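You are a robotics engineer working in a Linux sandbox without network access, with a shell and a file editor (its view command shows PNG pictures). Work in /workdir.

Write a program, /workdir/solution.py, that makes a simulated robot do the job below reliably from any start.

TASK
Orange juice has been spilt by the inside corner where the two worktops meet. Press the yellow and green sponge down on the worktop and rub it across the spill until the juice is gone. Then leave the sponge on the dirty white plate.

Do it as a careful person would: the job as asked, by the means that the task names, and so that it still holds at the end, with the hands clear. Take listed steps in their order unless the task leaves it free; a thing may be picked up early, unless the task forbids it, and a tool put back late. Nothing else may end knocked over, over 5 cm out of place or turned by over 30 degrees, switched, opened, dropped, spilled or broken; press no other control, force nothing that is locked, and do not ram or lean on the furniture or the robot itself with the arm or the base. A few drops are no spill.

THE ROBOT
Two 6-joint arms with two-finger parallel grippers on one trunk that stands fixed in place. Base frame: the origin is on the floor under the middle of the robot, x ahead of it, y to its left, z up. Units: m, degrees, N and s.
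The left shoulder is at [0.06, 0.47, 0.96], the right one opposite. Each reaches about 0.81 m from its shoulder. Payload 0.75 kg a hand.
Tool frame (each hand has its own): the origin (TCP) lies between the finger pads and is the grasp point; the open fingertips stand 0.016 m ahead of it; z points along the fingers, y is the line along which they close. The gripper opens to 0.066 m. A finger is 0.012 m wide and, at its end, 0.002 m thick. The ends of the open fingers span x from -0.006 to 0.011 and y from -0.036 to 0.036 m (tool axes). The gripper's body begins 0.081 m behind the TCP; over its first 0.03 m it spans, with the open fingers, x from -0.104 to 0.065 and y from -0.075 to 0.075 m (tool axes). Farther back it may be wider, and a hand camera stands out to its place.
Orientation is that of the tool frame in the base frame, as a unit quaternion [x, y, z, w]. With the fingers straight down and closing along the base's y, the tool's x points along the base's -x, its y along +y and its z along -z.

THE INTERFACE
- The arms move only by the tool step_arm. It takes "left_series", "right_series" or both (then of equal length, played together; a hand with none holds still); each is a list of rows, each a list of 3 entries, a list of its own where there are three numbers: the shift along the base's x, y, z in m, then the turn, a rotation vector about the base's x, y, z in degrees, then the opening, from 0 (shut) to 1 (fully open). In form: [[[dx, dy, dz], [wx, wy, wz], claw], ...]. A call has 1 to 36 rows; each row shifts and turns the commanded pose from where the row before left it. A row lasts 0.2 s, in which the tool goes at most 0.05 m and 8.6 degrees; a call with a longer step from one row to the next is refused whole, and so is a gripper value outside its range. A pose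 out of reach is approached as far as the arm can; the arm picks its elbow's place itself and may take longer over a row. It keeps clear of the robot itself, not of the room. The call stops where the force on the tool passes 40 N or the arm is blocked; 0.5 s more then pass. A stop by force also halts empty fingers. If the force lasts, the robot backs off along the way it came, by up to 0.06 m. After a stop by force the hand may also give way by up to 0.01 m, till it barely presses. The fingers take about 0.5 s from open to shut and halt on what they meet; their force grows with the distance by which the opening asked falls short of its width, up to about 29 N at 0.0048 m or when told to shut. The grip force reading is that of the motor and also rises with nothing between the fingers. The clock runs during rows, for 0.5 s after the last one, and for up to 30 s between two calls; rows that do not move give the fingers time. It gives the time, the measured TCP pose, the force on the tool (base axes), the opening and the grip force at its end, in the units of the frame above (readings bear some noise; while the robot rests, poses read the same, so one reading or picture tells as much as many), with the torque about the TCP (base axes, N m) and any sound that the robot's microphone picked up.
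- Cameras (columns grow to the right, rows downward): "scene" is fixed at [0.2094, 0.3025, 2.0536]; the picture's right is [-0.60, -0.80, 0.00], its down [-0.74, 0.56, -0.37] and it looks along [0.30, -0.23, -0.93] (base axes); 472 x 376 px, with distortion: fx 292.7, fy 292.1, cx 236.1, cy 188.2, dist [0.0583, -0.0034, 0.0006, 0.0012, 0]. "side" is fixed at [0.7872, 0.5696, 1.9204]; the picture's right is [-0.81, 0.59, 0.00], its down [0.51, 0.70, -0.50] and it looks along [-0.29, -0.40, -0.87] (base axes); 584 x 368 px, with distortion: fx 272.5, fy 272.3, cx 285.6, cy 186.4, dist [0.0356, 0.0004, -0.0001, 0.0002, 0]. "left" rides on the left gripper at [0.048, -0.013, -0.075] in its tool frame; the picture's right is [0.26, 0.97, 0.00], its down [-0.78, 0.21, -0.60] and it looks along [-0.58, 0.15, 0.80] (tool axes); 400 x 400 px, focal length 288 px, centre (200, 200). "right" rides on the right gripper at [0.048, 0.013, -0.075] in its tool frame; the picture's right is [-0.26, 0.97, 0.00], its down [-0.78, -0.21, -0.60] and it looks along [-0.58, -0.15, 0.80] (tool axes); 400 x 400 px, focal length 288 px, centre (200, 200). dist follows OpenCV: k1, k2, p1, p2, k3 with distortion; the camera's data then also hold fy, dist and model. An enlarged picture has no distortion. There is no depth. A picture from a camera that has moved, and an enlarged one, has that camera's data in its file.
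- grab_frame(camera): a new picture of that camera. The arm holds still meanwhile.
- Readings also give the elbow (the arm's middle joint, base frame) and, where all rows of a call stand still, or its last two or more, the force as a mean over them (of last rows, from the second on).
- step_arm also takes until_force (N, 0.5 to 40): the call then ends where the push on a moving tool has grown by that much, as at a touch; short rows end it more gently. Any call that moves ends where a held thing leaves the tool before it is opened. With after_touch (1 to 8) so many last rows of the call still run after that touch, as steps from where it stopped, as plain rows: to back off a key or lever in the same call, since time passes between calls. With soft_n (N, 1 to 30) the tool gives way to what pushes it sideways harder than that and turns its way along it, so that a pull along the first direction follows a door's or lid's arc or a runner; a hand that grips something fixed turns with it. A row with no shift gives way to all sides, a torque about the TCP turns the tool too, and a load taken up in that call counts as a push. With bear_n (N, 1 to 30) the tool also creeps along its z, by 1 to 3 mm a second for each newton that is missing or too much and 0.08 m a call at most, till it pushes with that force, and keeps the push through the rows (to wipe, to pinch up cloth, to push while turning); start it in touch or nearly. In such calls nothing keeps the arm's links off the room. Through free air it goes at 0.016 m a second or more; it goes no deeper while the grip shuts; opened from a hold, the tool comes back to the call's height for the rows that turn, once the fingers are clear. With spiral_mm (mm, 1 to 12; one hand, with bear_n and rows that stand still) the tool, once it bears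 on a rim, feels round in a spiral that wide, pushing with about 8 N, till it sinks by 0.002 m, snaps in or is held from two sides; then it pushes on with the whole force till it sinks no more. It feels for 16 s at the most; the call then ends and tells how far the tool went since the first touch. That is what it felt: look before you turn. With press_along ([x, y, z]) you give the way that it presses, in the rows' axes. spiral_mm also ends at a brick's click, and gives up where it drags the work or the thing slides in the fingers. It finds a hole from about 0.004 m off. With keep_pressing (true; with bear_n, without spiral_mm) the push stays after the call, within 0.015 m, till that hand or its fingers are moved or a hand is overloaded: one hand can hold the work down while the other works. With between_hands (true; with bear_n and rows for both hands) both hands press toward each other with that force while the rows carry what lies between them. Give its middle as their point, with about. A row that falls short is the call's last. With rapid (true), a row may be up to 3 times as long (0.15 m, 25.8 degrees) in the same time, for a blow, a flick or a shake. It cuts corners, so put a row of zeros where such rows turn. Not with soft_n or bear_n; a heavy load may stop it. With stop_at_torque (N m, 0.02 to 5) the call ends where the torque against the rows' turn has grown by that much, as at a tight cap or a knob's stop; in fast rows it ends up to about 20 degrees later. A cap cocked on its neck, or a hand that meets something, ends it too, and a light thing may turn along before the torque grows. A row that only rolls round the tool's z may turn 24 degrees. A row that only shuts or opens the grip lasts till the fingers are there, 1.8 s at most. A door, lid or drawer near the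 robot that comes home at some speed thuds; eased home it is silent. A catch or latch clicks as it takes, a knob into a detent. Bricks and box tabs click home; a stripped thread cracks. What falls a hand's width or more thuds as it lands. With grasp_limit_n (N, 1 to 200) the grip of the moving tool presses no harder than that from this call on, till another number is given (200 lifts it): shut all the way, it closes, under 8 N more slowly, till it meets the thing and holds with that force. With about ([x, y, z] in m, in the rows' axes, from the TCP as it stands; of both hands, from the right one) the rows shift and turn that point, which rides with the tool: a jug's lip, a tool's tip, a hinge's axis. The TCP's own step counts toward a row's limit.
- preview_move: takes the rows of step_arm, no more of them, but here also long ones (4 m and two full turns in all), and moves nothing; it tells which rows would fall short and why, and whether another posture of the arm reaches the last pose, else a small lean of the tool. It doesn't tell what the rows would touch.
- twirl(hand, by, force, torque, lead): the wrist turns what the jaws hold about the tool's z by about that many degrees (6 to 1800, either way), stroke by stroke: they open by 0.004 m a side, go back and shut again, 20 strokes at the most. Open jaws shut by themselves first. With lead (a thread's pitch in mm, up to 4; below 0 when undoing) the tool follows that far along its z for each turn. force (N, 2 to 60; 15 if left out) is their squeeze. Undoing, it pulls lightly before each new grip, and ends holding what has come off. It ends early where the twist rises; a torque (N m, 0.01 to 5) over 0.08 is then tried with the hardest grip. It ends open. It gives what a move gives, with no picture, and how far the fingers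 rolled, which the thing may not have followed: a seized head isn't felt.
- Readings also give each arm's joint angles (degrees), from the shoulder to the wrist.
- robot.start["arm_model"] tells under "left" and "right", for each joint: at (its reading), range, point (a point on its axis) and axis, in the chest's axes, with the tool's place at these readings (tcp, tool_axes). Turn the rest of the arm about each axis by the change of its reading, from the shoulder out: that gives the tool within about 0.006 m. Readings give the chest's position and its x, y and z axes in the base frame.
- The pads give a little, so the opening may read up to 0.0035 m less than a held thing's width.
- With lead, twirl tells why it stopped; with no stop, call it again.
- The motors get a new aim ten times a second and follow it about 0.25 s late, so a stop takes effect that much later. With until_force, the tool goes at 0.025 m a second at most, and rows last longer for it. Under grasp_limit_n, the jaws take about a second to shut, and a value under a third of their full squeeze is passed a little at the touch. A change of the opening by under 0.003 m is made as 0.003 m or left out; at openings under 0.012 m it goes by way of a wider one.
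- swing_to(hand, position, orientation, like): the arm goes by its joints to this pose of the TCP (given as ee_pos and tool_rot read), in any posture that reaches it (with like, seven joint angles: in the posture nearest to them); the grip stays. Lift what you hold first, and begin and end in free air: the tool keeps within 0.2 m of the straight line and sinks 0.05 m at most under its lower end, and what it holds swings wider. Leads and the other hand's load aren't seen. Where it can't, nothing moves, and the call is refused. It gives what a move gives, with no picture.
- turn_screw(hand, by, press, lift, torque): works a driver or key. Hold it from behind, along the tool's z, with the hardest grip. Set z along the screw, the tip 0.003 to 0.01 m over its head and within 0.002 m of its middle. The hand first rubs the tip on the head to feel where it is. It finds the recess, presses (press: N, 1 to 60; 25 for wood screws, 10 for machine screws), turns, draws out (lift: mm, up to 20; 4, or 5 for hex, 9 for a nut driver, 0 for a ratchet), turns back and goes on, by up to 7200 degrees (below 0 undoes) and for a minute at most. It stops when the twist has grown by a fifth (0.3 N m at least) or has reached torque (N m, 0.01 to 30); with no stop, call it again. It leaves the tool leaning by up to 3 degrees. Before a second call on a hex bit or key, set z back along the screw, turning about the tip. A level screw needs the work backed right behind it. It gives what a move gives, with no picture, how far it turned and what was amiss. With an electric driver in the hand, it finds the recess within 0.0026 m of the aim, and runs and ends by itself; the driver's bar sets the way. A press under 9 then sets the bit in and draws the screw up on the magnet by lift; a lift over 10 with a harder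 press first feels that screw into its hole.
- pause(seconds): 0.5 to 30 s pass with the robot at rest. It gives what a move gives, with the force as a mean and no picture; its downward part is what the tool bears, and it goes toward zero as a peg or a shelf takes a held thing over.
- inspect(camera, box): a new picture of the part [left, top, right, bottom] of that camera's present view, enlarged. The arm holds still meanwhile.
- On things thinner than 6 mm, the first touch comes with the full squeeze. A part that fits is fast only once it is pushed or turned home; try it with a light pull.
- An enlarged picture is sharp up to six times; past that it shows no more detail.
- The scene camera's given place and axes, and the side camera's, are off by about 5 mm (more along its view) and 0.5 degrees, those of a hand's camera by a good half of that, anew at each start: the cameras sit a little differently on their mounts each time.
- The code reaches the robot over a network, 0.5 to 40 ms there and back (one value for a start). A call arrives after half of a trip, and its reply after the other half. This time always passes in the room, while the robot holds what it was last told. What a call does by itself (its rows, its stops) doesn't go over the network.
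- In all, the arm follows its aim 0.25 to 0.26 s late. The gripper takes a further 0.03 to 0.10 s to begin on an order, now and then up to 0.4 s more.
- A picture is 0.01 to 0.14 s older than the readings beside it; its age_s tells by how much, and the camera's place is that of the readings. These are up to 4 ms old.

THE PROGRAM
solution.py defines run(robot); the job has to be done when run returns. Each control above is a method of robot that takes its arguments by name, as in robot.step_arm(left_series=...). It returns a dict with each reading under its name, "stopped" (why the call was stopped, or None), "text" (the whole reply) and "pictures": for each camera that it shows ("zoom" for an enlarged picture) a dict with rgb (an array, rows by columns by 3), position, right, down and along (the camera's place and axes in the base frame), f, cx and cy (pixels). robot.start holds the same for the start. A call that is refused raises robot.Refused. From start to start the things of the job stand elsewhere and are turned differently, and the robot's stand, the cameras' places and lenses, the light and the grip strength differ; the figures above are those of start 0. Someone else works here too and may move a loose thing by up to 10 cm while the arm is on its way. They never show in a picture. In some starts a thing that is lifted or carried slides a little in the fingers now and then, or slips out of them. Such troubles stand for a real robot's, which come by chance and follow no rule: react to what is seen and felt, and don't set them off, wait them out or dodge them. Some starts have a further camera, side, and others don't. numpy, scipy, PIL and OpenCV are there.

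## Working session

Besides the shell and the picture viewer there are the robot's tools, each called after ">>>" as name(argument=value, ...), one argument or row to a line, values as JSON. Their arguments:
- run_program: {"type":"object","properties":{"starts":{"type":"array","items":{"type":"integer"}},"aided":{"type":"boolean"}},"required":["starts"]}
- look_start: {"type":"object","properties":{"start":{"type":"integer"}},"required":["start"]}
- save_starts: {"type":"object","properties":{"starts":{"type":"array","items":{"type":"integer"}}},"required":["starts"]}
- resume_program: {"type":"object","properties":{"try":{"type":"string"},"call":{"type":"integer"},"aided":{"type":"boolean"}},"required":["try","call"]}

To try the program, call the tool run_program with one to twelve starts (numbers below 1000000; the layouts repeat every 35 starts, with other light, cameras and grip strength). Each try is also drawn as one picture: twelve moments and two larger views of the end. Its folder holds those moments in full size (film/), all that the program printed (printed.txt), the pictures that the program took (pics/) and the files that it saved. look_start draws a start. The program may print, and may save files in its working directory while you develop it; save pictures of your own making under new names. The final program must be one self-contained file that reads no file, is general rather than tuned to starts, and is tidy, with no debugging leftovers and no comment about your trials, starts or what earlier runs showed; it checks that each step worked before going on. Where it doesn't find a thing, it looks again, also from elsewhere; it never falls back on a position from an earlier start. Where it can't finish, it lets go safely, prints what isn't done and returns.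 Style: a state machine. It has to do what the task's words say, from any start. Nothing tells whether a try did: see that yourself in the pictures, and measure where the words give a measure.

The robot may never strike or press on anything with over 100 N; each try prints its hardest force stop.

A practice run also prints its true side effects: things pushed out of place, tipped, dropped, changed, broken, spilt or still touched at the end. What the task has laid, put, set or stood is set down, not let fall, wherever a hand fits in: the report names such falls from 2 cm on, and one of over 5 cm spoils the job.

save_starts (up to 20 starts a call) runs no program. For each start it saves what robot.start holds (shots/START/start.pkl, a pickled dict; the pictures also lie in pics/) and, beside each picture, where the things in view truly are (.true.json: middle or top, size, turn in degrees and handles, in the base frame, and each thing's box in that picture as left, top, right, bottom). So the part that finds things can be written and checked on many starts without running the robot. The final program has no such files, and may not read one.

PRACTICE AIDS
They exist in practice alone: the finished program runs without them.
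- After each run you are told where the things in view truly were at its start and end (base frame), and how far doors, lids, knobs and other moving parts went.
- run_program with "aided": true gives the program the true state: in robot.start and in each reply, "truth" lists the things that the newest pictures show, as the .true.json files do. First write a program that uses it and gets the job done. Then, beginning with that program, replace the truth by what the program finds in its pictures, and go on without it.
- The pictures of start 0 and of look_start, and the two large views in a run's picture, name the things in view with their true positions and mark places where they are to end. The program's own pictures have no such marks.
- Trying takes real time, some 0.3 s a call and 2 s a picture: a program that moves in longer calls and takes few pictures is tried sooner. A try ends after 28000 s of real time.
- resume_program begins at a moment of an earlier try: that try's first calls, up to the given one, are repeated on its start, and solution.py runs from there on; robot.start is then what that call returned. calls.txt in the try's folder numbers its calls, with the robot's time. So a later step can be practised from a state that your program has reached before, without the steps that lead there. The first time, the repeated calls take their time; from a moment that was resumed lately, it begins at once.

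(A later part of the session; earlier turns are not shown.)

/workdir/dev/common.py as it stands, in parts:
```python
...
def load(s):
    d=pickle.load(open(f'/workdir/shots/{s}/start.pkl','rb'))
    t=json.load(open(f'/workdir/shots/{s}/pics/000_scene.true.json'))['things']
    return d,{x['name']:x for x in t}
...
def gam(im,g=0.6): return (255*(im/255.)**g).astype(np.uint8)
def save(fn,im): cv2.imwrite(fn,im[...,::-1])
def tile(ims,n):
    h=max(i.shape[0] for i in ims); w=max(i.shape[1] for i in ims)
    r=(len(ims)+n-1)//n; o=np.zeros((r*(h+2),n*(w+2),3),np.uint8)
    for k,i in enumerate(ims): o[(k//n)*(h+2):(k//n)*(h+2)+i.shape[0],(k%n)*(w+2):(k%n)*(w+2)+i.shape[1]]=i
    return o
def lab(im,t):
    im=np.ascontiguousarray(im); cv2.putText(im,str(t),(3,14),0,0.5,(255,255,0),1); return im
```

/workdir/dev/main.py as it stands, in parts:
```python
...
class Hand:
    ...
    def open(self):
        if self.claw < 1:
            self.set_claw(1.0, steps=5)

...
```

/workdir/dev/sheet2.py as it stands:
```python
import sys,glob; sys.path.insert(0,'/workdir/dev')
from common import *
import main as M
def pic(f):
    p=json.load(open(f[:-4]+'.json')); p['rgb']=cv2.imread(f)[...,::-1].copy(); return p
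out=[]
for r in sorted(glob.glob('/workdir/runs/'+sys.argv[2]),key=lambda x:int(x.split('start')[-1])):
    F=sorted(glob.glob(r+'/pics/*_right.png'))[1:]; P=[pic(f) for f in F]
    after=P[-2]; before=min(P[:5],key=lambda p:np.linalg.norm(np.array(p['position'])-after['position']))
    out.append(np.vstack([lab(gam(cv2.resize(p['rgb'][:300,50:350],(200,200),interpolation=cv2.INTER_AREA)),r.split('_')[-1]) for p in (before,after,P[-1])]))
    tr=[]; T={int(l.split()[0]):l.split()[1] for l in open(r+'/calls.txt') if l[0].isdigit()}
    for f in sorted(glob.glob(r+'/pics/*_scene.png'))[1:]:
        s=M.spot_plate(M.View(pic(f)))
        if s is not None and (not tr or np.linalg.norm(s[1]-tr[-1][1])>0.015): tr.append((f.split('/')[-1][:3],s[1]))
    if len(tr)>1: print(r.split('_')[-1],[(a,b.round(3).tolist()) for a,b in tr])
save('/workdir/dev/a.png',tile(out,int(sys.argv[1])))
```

>>> run_program(
  starts=[70000,140001,210004,280007,350009,420014,490015,560018,630024,700029],
)

```text
start 70000: the program ran to its end; ended at 218 s after 173 calls; force stops 0; side effects: none; picture: runs/028_start70000/film.png
truly, at the start (base frame, m): scouring sponge middle [0.47, -0.41, 0.916]; side plate middle [0.421, -0.216, 0.91], turned -93.0 degrees; dish rack middle [0.654, 0.131, 0.943], turned -90.0 degrees; waste knob middle [0.449, 0.451, 0.91], turned to 70.0 degrees (shut 0.0, open 70.0)
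truly, at the end (base frame, m): scouring sponge middle [0.415, -0.206, 0.922]; side plate middle [0.421, -0.216, 0.91], turned -93.0 degrees; tea towel middle [0.02, -0.908, 0.902], its own corners [[-0.147, -0.794, 0.901], [-0.145, -0.799, 0.902], [-0.139, -0.798, 0.904], [-0.134, -0.798, 0.906]], 26% lying open; waste knob middle [0.449, 0.451, 0.91], turned to 70.0 degrees (shut 0.0, open 70.0)
truly, parts that move: waste knob turns from 0 (shut) to 70 (open) degrees: 70 at the start, 70 to 70 on the way, 70 at the end; toaster lever slides from 0 (shut) to 56 (open) mm: -0 at the start, -0 to -0 on the way, -0 at the end; browning dial turns from 0 (shut) to 240 (open) degrees: 60 at the start, 60 to 60 on the way, 60 at the end; right pan cupboard door turns from 0 (shut) to 88 (open) degrees: 0 at the start, 0 to 0 on the way, 0 at the end
Done: the juice is gone and the sponge lies on the plate.

start 140001: the program ran to its end; ended at 152 s after 96 calls; force stops 0; side effects: none; picture: runs/028_start140001/film.png
truly, at the start (base frame, m): scouring sponge middle [0.37, -0.41, 0.916]; side plate middle [0.335, -0.193, 0.91], turned -3.0 degrees; dish rack middle [0.554, 0.132, 0.943], turned -90.0 degrees; toaster middle [0.582, -0.395, 0.993], turned -90.0 degrees; toaster lever middle [0.582, -0.446, 1.011], slid to -0.0 (shut 0.0, open 0.056); browning dial middle [0.582, -0.539, 0.945], turned to 60.0 degrees (shut 0.0, open 240.0); waste knob middle [0.349, 0.451, 0.91], turned to 70.0 degrees (shut 0.0, open 70.0)
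truly, at the end (base frame, m): scouring sponge middle [0.339, -0.212, 0.922]; side plate middle [0.335, -0.193, 0.91], turned -3.0 degrees; waste knob middle [0.349, 0.451, 0.91], turned to 70.0 degrees (shut 0.0, open 70.0); dish rack middle [0.554, 0.132, 0.943], turned -90.0 degrees; tea towel middle [-0.08, -0.908, 0.902], its own corners [[-0.247, -0.794, 0.901], [-0.245, -0.799, 0.902], [-0.238, -0.798, 0.904], [-0.234, -0.798, 0.906]], 26% lying open; browning dial middle [0.582, -0.539, 0.945], turned to 60.0 degrees (shut 0.0, open 240.0); toaster lever middle [0.582, -0.446, 1.011], slid to -0.0 (shut 0.0, open 0.056)
truly, parts that move: toaster lever slides from 0 (shut) to 56 (open) mm: -0 at the start, -0 to -0 on the way, -0 at the end; browning dial turns from 0 (shut) to 240 (open) degrees: 60 at the start, 60 to 60 on the way, 60 at the end; waste knob turns from 0 (shut) to 70 (open) degrees: 70 at the start, 70 to 70 on the way, 70 at the end; right pan cupboard door turns from 0 (shut) to 88 (open) degrees: 0 at the start, 0 to 0 on the way, 0 at the end
Done: the juice is gone and the sponge lies on the plate.

start 210004: the program ran to its end; ended at 152 s after 100 calls; force stops 0; side effects: none; picture: runs/028_start210004/film.png
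truly, at the start (base frame, m): scouring sponge middle [0.37, -0.41, 0.916]; side plate middle [0.343, -0.181, 0.91], turned 112.0 degrees; toaster middle [0.582, -0.395, 0.993], turned -90.0 degrees; dish rack middle [0.554, 0.132, 0.943], turned -90.0 degrees; toaster lever middle [0.582, -0.446, 1.011], slid to -0.0 (shut 0.0, open 0.056); waste knob middle [0.349, 0.451, 0.91], turned to 70.0 degrees (shut 0.0, open 70.0)
truly, at the end (base frame, m): scouring sponge middle [0.332, -0.189, 0.922]; side plate middle [0.343, -0.181, 0.91], turned 112.0 degrees; waste knob middle [0.349, 0.451, 0.91], turned to 70.0 degrees (shut 0.0, open 70.0); dish rack middle [0.554, 0.132, 0.943], turned -90.0 degrees; tea towel middle [-0.08, -0.908, 0.902], its own corners [[-0.247, -0.794, 0.901], [-0.245, -0.799, 0.902], [-0.238, -0.798, 0.904], [-0.234, -0.798, 0.906]], 26% lying open
truly, parts that move: toaster lever slides from 0 (shut) to 56 (open) mm: -0 at the start, -0 to -0 on the way, -0 at the end; waste knob turns from 0 (shut) to 70 (open) degrees: 70 at the start, 70 to 70 on the way, 70 at the end; browning dial turns from 0 (shut) to 240 (open) degrees: 60 at the start, 60 to 60 on the way, 60 at the end; right pan cupboard door turns from 0 (shut) to 88 (open) degrees: 0 at the start, 0 to 0 on the way, 0 at the end
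Done: the juice is gone and the sponge lies on the plate.

start 280007: the program ran to its end; ended at 152 s after 101 calls; force stops 0; side effects: none; picture: runs/028_start280007/film.png
truly, at the start (base frame, m): scouring sponge middle [0.47, -0.41, 0.916]; side plate middle [0.482, -0.239, 0.91], turned 91.0 degrees; dish rack middle [0.654, 0.132, 0.943], turned -90.0 degrees; waste knob middle [0.449, 0.451, 0.91], turned to 70.0 degrees (shut 0.0, open 70.0); toaster middle [0.682, -0.395, 0.993], turned -90.0 degrees
truly, at the end (base frame, m): scouring sponge middle [0.481, -0.234, 0.922]; side plate middle [0.482, -0.239, 0.91], turned 91.0 degrees; tea towel middle [0.02, -0.908, 0.902], its own corners [[-0.147, -0.794, 0.901], [-0.145, -0.799, 0.902], [-0.138, -0.798, 0.904], [-0.134, -0.798, 0.906]], 26% lying open; waste knob middle [0.449, 0.451, 0.91], turned to 70.0 degrees (shut 0.0, open 70.0)
truly, parts that move: waste knob turns from 0 (shut) to 70 (open) degrees: 70 at the start, 70 to 70 on the way, 70 at the end; toaster lever slides from 0 (shut) to 56 (open) mm: -0 at the start, -0 to -0 on the way, -0 at the end; browning dial turns from 0 (shut) to 240 (open) degrees: 60 at the start, 60 to 60 on the way, 60 at the end; right pan cupboard door turns from 0 (shut) to 88 (open) degrees: 0 at the start, 0 to 0 on the way, 0 at the end
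Done: the juice is gone and the sponge lies on the plate.

start 350009: the program ran to its end; ended at 168 s after 110 calls; force stops 0; side effects: none; picture: runs/028_start350009/film.png
truly, at the start (base frame, m): scouring sponge middle [0.47, -0.41, 0.916]; side plate middle [0.442, -0.194, 0.91], turned 28.0 degrees; dish rack middle [0.654, 0.132, 0.943], turned -90.0 degrees; toaster middle [0.682, -0.395, 0.993], turned -90.0 degrees
truly, at the end (base frame, m): scouring sponge middle [0.441, -0.175, 0.922]; side plate middle [0.442, -0.194, 0.91], turned 28.0 degrees; tea towel middle [0.02, -0.908, 0.902], its own corners [[-0.147, -0.794, 0.901], [-0.145, -0.799, 0.902], [-0.138, -0.798, 0.904], [-0.134, -0.798, 0.906]], 26% lying open; waste knob middle [0.449, 0.451, 0.91], turned to 70.0 degrees (shut 0.0, open 70.0)
truly, parts that move: waste knob turns from 0 (shut) to 70 (open) degrees: 70 at the start, 70 to 70 on the way, 70 at the end; toaster lever slides from 0 (shut) to 56 (open) mm: -0 at the start, -0 to -0 on the way, -0 at the end; browning dial turns from 0 (shut) to 240 (open) degrees: 60 at the start, 60 to 60 on the way, 60 at the end; right pan cupboard door turns from 0 (shut) to 88 (open) degrees: 0 at the start, 0 to 0 on the way, 0 at the end
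Done: the juice is gone and the sponge lies on the plate.

start 420014: the program ran to its end; ended at 163 s after 98 calls; force stops 0; side effects: none; picture: runs/028_start420014/film.png
truly, at the start (base frame, m): scouring sponge middle [0.37, -0.41, 0.916]; side plate middle [0.37, -0.143, 0.91], turned -3.0 degrees; dish rack middle [0.554, 0.131, 0.943], turned -90.0 degrees; toaster middle [0.582, -0.395, 0.993], turned -90.0 degrees; toaster lever middle [0.582, -0.447, 1.011], slid to -0.0 (shut 0.0, open 0.056); waste knob middle [0.349, 0.451, 0.91], turned to 70.0 degrees (shut 0.0, open 70.0)
truly, at the end (base frame, m): scouring sponge middle [0.364, -0.122, 0.922]; side plate middle [0.37, -0.143, 0.91], turned -3.0 degrees; waste knob middle [0.349, 0.451, 0.91], turned to 70.0 degrees (shut 0.0, open 70.0); tea towel middle [-0.08, -0.908, 0.902], its own corners [[-0.247, -0.794, 0.901], [-0.245, -0.799, 0.902], [-0.239, -0.798, 0.904], [-0.234, -0.798, 0.906]], 26% lying open; dish rack middle [0.554, 0.131, 0.943], turned -90.0 degrees
truly, parts that move: toaster lever slides from 0 (shut) to 56 (open) mm: -0 at the start, -0 to -0 on the way, -0 at the end; waste knob turns from 0 (shut) to 70 (open) degrees: 70 at the start, 70 to 70 on the way, 70 at the end; browning dial turns from 0 (shut) to 240 (open) degrees: 60 at the start, 60 to 60 on the way, 60 at the end
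Done: the juice is gone and the sponge lies on the plate.

start 490015: the program ran to its end; ended at 153 s after 100 calls; force stops 0; side effects: none; picture: runs/028_start490015/film.png
truly, at the start (base frame, m): scouring sponge middle [0.37, -0.41, 0.916]; side plate middle [0.343, -0.165, 0.91], turned 72.0 degrees; toaster middle [0.582, -0.395, 0.993], turned -90.0 degrees; dish rack middle [0.554, 0.132, 0.943], turned -90.0 degrees; toaster lever middle [0.582, -0.446, 1.011], slid to -0.0 (shut 0.0, open 0.056); browning dial middle [0.582, -0.539, 0.945], turned to 60.0 degrees (shut 0.0, open 240.0); waste knob middle [0.349, 0.451, 0.91], turned to 70.0 degrees (shut 0.0, open 70.0)
truly, at the end (base frame, m): scouring sponge middle [0.333, -0.153, 0.922]; side plate middle [0.343, -0.165, 0.91], turned 72.0 degrees; waste knob middle [0.349, 0.451, 0.91], turned to 70.0 degrees (shut 0.0, open 70.0); dish rack middle [0.554, 0.132, 0.943], turned -90.0 degrees; tea towel middle [-0.08, -0.908, 0.902], its own corners [[-0.247, -0.794, 0.901], [-0.245, -0.799, 0.902], [-0.238, -0.798, 0.904], [-0.234, -0.798, 0.906]], 26% lying open; browning dial middle [0.582, -0.539, 0.945], turned to 60.0 degrees (shut 0.0, open 240.0)
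truly, parts that move: toaster lever slides from 0 (shut) to 56 (open) mm: -0 at the start, -0 to -0 on the way, -0 at the end; browning dial turns from 0 (shut) to 240 (open) degrees: 60 at the start, 60 to 60 on the way, 60 at the end; waste knob turns from 0 (shut) to 70 (open) degrees: 70 at the start, 70 to 70 on the way, 70 at the end
Done: the juice is gone and the sponge lies on the plate.

start 560018: the program ran to its end; ended at 154 s after 102 calls; force stops 0; side effects: none; picture: runs/028_start560018/film.png
truly, at the start (base frame, m): scouring sponge middle [0.47, -0.41, 0.916]; side plate middle [0.452, -0.179, 0.91], turned -156.0 degrees; toaster middle [0.682, -0.395, 0.993], turned -90.0 degrees; dish rack middle [0.654, 0.132, 0.943], turned -90.0 degrees; toaster lever middle [0.682, -0.446, 1.011], slid to -0.0 (shut 0.0, open 0.056); waste knob middle [0.449, 0.451, 0.91], turned to 70.0 degrees (shut 0.0, open 70.0)
truly, at the end (base frame, m): scouring sponge middle [0.454, -0.18, 0.922]; side plate middle [0.452, -0.179, 0.91], turned -156.0 degrees; tea towel middle [0.02, -0.908, 0.902], its own corners [[-0.147, -0.794, 0.901], [-0.145, -0.799, 0.902], [-0.138, -0.798, 0.904], [-0.134, -0.798, 0.906]], 26% lying open; waste knob middle [0.449, 0.451, 0.91], turned to 70.0 degrees (shut 0.0, open 70.0)
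truly, parts that move: toaster lever slides from 0 (shut) to 56 (open) mm: -0 at the start, -0 to -0 on the way, -0 at the end; waste knob turns from 0 (shut) to 70 (open) degrees: 70 at the start, 70 to 70 on the way, 70 at the end; browning dial turns from 0 (shut) to 240 (open) degrees: 60 at the start, 60 to 60 on the way, 60 at the end; right pan cupboard door turns from 0 (shut) to 88 (open) degrees: 0 at the start, 0 to 0 on the way, 0 at the end
Done: the juice is gone and the sponge lies on the plate.

start 630024: the program ran to its end; ended at 171 s after 106 calls; force stops 0; side effects: none; picture: runs/028_start630024/film.png
truly, at the start (base frame, m): scouring sponge middle [0.47, -0.41, 0.916]; side plate middle [0.479, -0.254, 0.91], turned -98.0 degrees; dish rack middle [0.654, 0.132, 0.943], turned -90.0 degrees; waste knob middle [0.449, 0.451, 0.91], turned to 70.0 degrees (shut 0.0, open 70.0)
truly, at the end (base frame, m): scouring sponge middle [0.478, -0.259, 0.922]; side plate middle [0.479, -0.254, 0.91], turned -98.0 degrees; tea towel middle [0.02, -0.908, 0.902], its own corners [[-0.147, -0.794, 0.901], [-0.145, -0.799, 0.902], [-0.138, -0.798, 0.904], [-0.134, -0.798, 0.906]], 26% lying open; waste knob middle [0.449, 0.451, 0.91], turned to 70.0 degrees (shut 0.0, open 70.0)
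truly, parts that move: waste knob turns from 0 (shut) to 70 (open) degrees: 70 at the start, 70 to 70 on the way, 70 at the end; toaster lever slides from 0 (shut) to 56 (open) mm: -0 at the start, -0 to -0 on the way, -0 at the end; browning dial turns from 0 (shut) to 240 (open) degrees: 60 at the start, 60 to 60 on the way, 60 at the end; right pan cupboard door turns from 0 (shut) to 88 (open) degrees: 0 at the start, 0 to 0 on the way, 0 at the end
Done: the juice is gone and the sponge lies on the plate.

start 700029: the program ran to its end; ended at 159 s after 104 calls; force stops 0; side effects: none; picture: runs/028_start700029/film.png
truly, at the start (base frame, m): scouring sponge middle [0.47, -0.41, 0.916]; side plate middle [0.453, -0.178, 0.91], turned -82.0 degrees; dish rack middle [0.654, 0.131, 0.943], turned -90.0 degrees; waste knob middle [0.449, 0.451, 0.91], turned to 70.0 degrees (shut 0.0, open 70.0)
truly, at the end (base frame, m): scouring sponge middle [0.451, -0.186, 0.922]; side plate middle [0.453, -0.178, 0.91], turned -82.0 degrees; tea towel middle [0.02, -0.908, 0.902], its own corners [[-0.147, -0.794, 0.901], [-0.145, -0.799, 0.902], [-0.139, -0.798, 0.904], [-0.134, -0.798, 0.906]], 26% lying open; waste knob middle [0.449, 0.451, 0.91], turned to 70.0 degrees (shut 0.0, open 70.0)
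truly, parts that move: waste knob turns from 0 (shut) to 70 (open) degrees: 70 at the start, 70 to 70 on the way, 70 at the end; toaster lever slides from 0 (shut) to 56 (open) mm: -0 at the start, -0 to -0 on the way, -0 at the end; browning dial turns from 0 (shut) to 240 (open) degrees: 60 at the start, 60 to 60 on the way, 60 at the end; right pan cupboard door turns from 0 (shut) to 88 (open) degrees: 0 at the start, 0 to 0 on the way, 0 at the end
Done: the juice is gone and the sponge lies on the plate.
```

```bash
cd /workdir; python3 dev/sheet2.py 5 '028_start*'; cat runs/028_start*/printed.txt runs/026_start*/printed.txt | sort | uniq -c
```

```text
     22 Done: the juice is gone and the sponge lies on the plate.
```

View /workdir/dev/a.png

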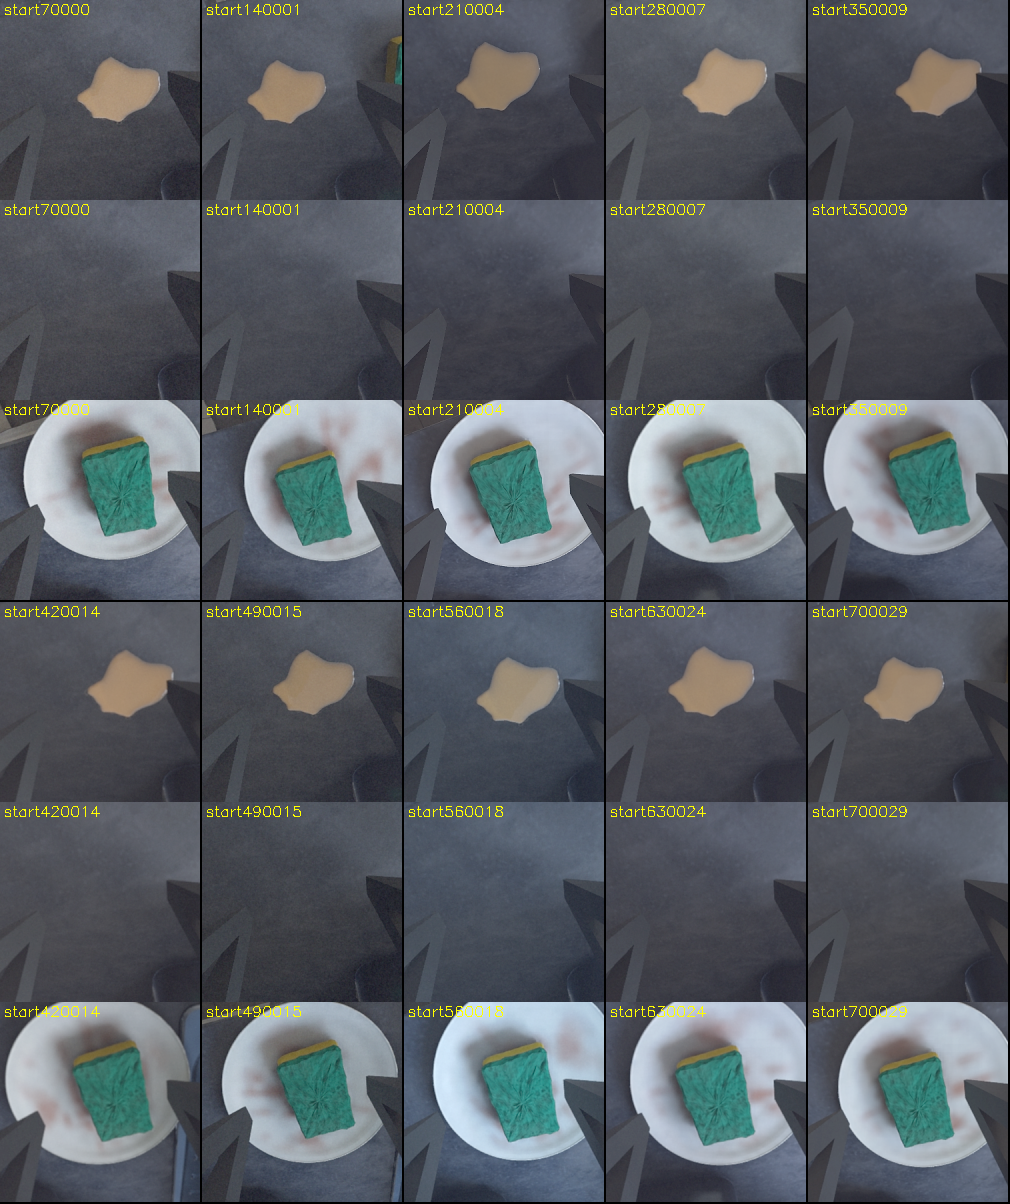

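```bash
cd /workdir; ls runs/028_start70000/pics | grep png | sed 's/.png//' | tr '\n' ' '; echo; for d in runs/026_start* runs/028_start*; do echo -n "$(ls $d/pics | grep -c '_right.png') "; done; python3 - <<'E'
import sys,glob; sys.path.insert(0,'/workdir/dev')
from common import *
F=sorted(glob.glob('runs/028_start70000/pics/*_right.png'))[4:]
save('dev/a.png',tile([lab(gam(cv2.resize(cv2.imread(f)[...,::-1],(150,150),interpolation=cv2.INTER_AREA)),f.split('/')[-1][:3]+' z%.3f'%json.load(open(f[:-4]+'.json'))['position'][2]) for f in F],8))
E
```

```text
000_left 000_right 000_scene 000_side 004_scene 005_side 006_zoom 007_zoom 009_right 013_right 017_right 023_right 025_right 027_right 029_right 033_right 038_scene 039_side 058_zoom 059_zoom 060_scene 061_side 072_zoom 073_zoom 074_scene 075_side 094_zoom 095_zoom 096_scene 097_side 103_scene 104_side 111_right 121_right 127_right 128_scene 129_side 131_right 133_scene 134_side 136_right 138_right 140_right 144_right 147_right 151_right 155_right 159_right 161_right 164_right 167_right 174_scene 175_side 179_scene 180_side 186_right 191_right 192_scene 193_side 195_right 
12 12 13 13 12 12 12 12 12 12 13 13 12 12 12 14 12 13 12 12 27 12 
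```

View /workdir/dev/a.png

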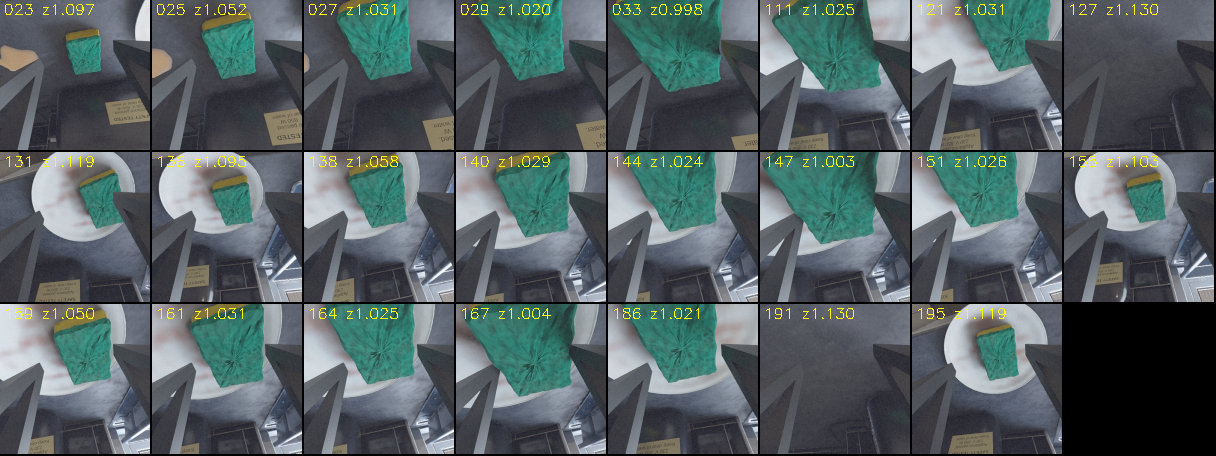

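```bash
cd /workdir; for d in runs/026_start* runs/028_start*; do echo "${d##*start} $(ls $d/pics | grep png | grep -v '^000' | sed 's/.*_\(.\).*png/\1/' | tr -d '\n' | sed 's/s\+/ /g; s/z//g' | tr -s ' ')"; done | column -c 200; cmp solution.py runs/028_start70000/solution.py && echo final-is-tested
```

```text
final-is-tested
bash: column: command not found
```

```bash
cd /workdir; for d in runs/026_start* runs/028_start*; do echo -n "${d##*start}:$(ls $d/pics | grep png | grep -v '^000' | sed 's/.*_\(.\).*png/\1/' | tr -d '\n' | sed 's/z//g; s/s\+/ /g' | awk '{for(i=1;i<=NF;i++)printf " %d",length($i)}'); "; done
```

```text
1001: 8 2 1; 10145: 8 2 1; 11161: 9 2 1; 12177: 9 2 1; 2017: 8 2 1; 3033: 8 2 1; 4049: 8 2 1; 5065: 8 2 1; 6081: 8 2 1; 7097: 8 2 1; 8113: 9 2 1; 9129: 9 2 1; 140001: 8 2 1; 210004: 8 2 1; 280007: 8 2 1; 350009: 10 2 1; 420014: 8 2 1; 490015: 9 2 1; 560018: 8 2 1; 630024: 8 2 1; 70000: 8 3 1 11 2 1; 700029: 8 2 1; 
```

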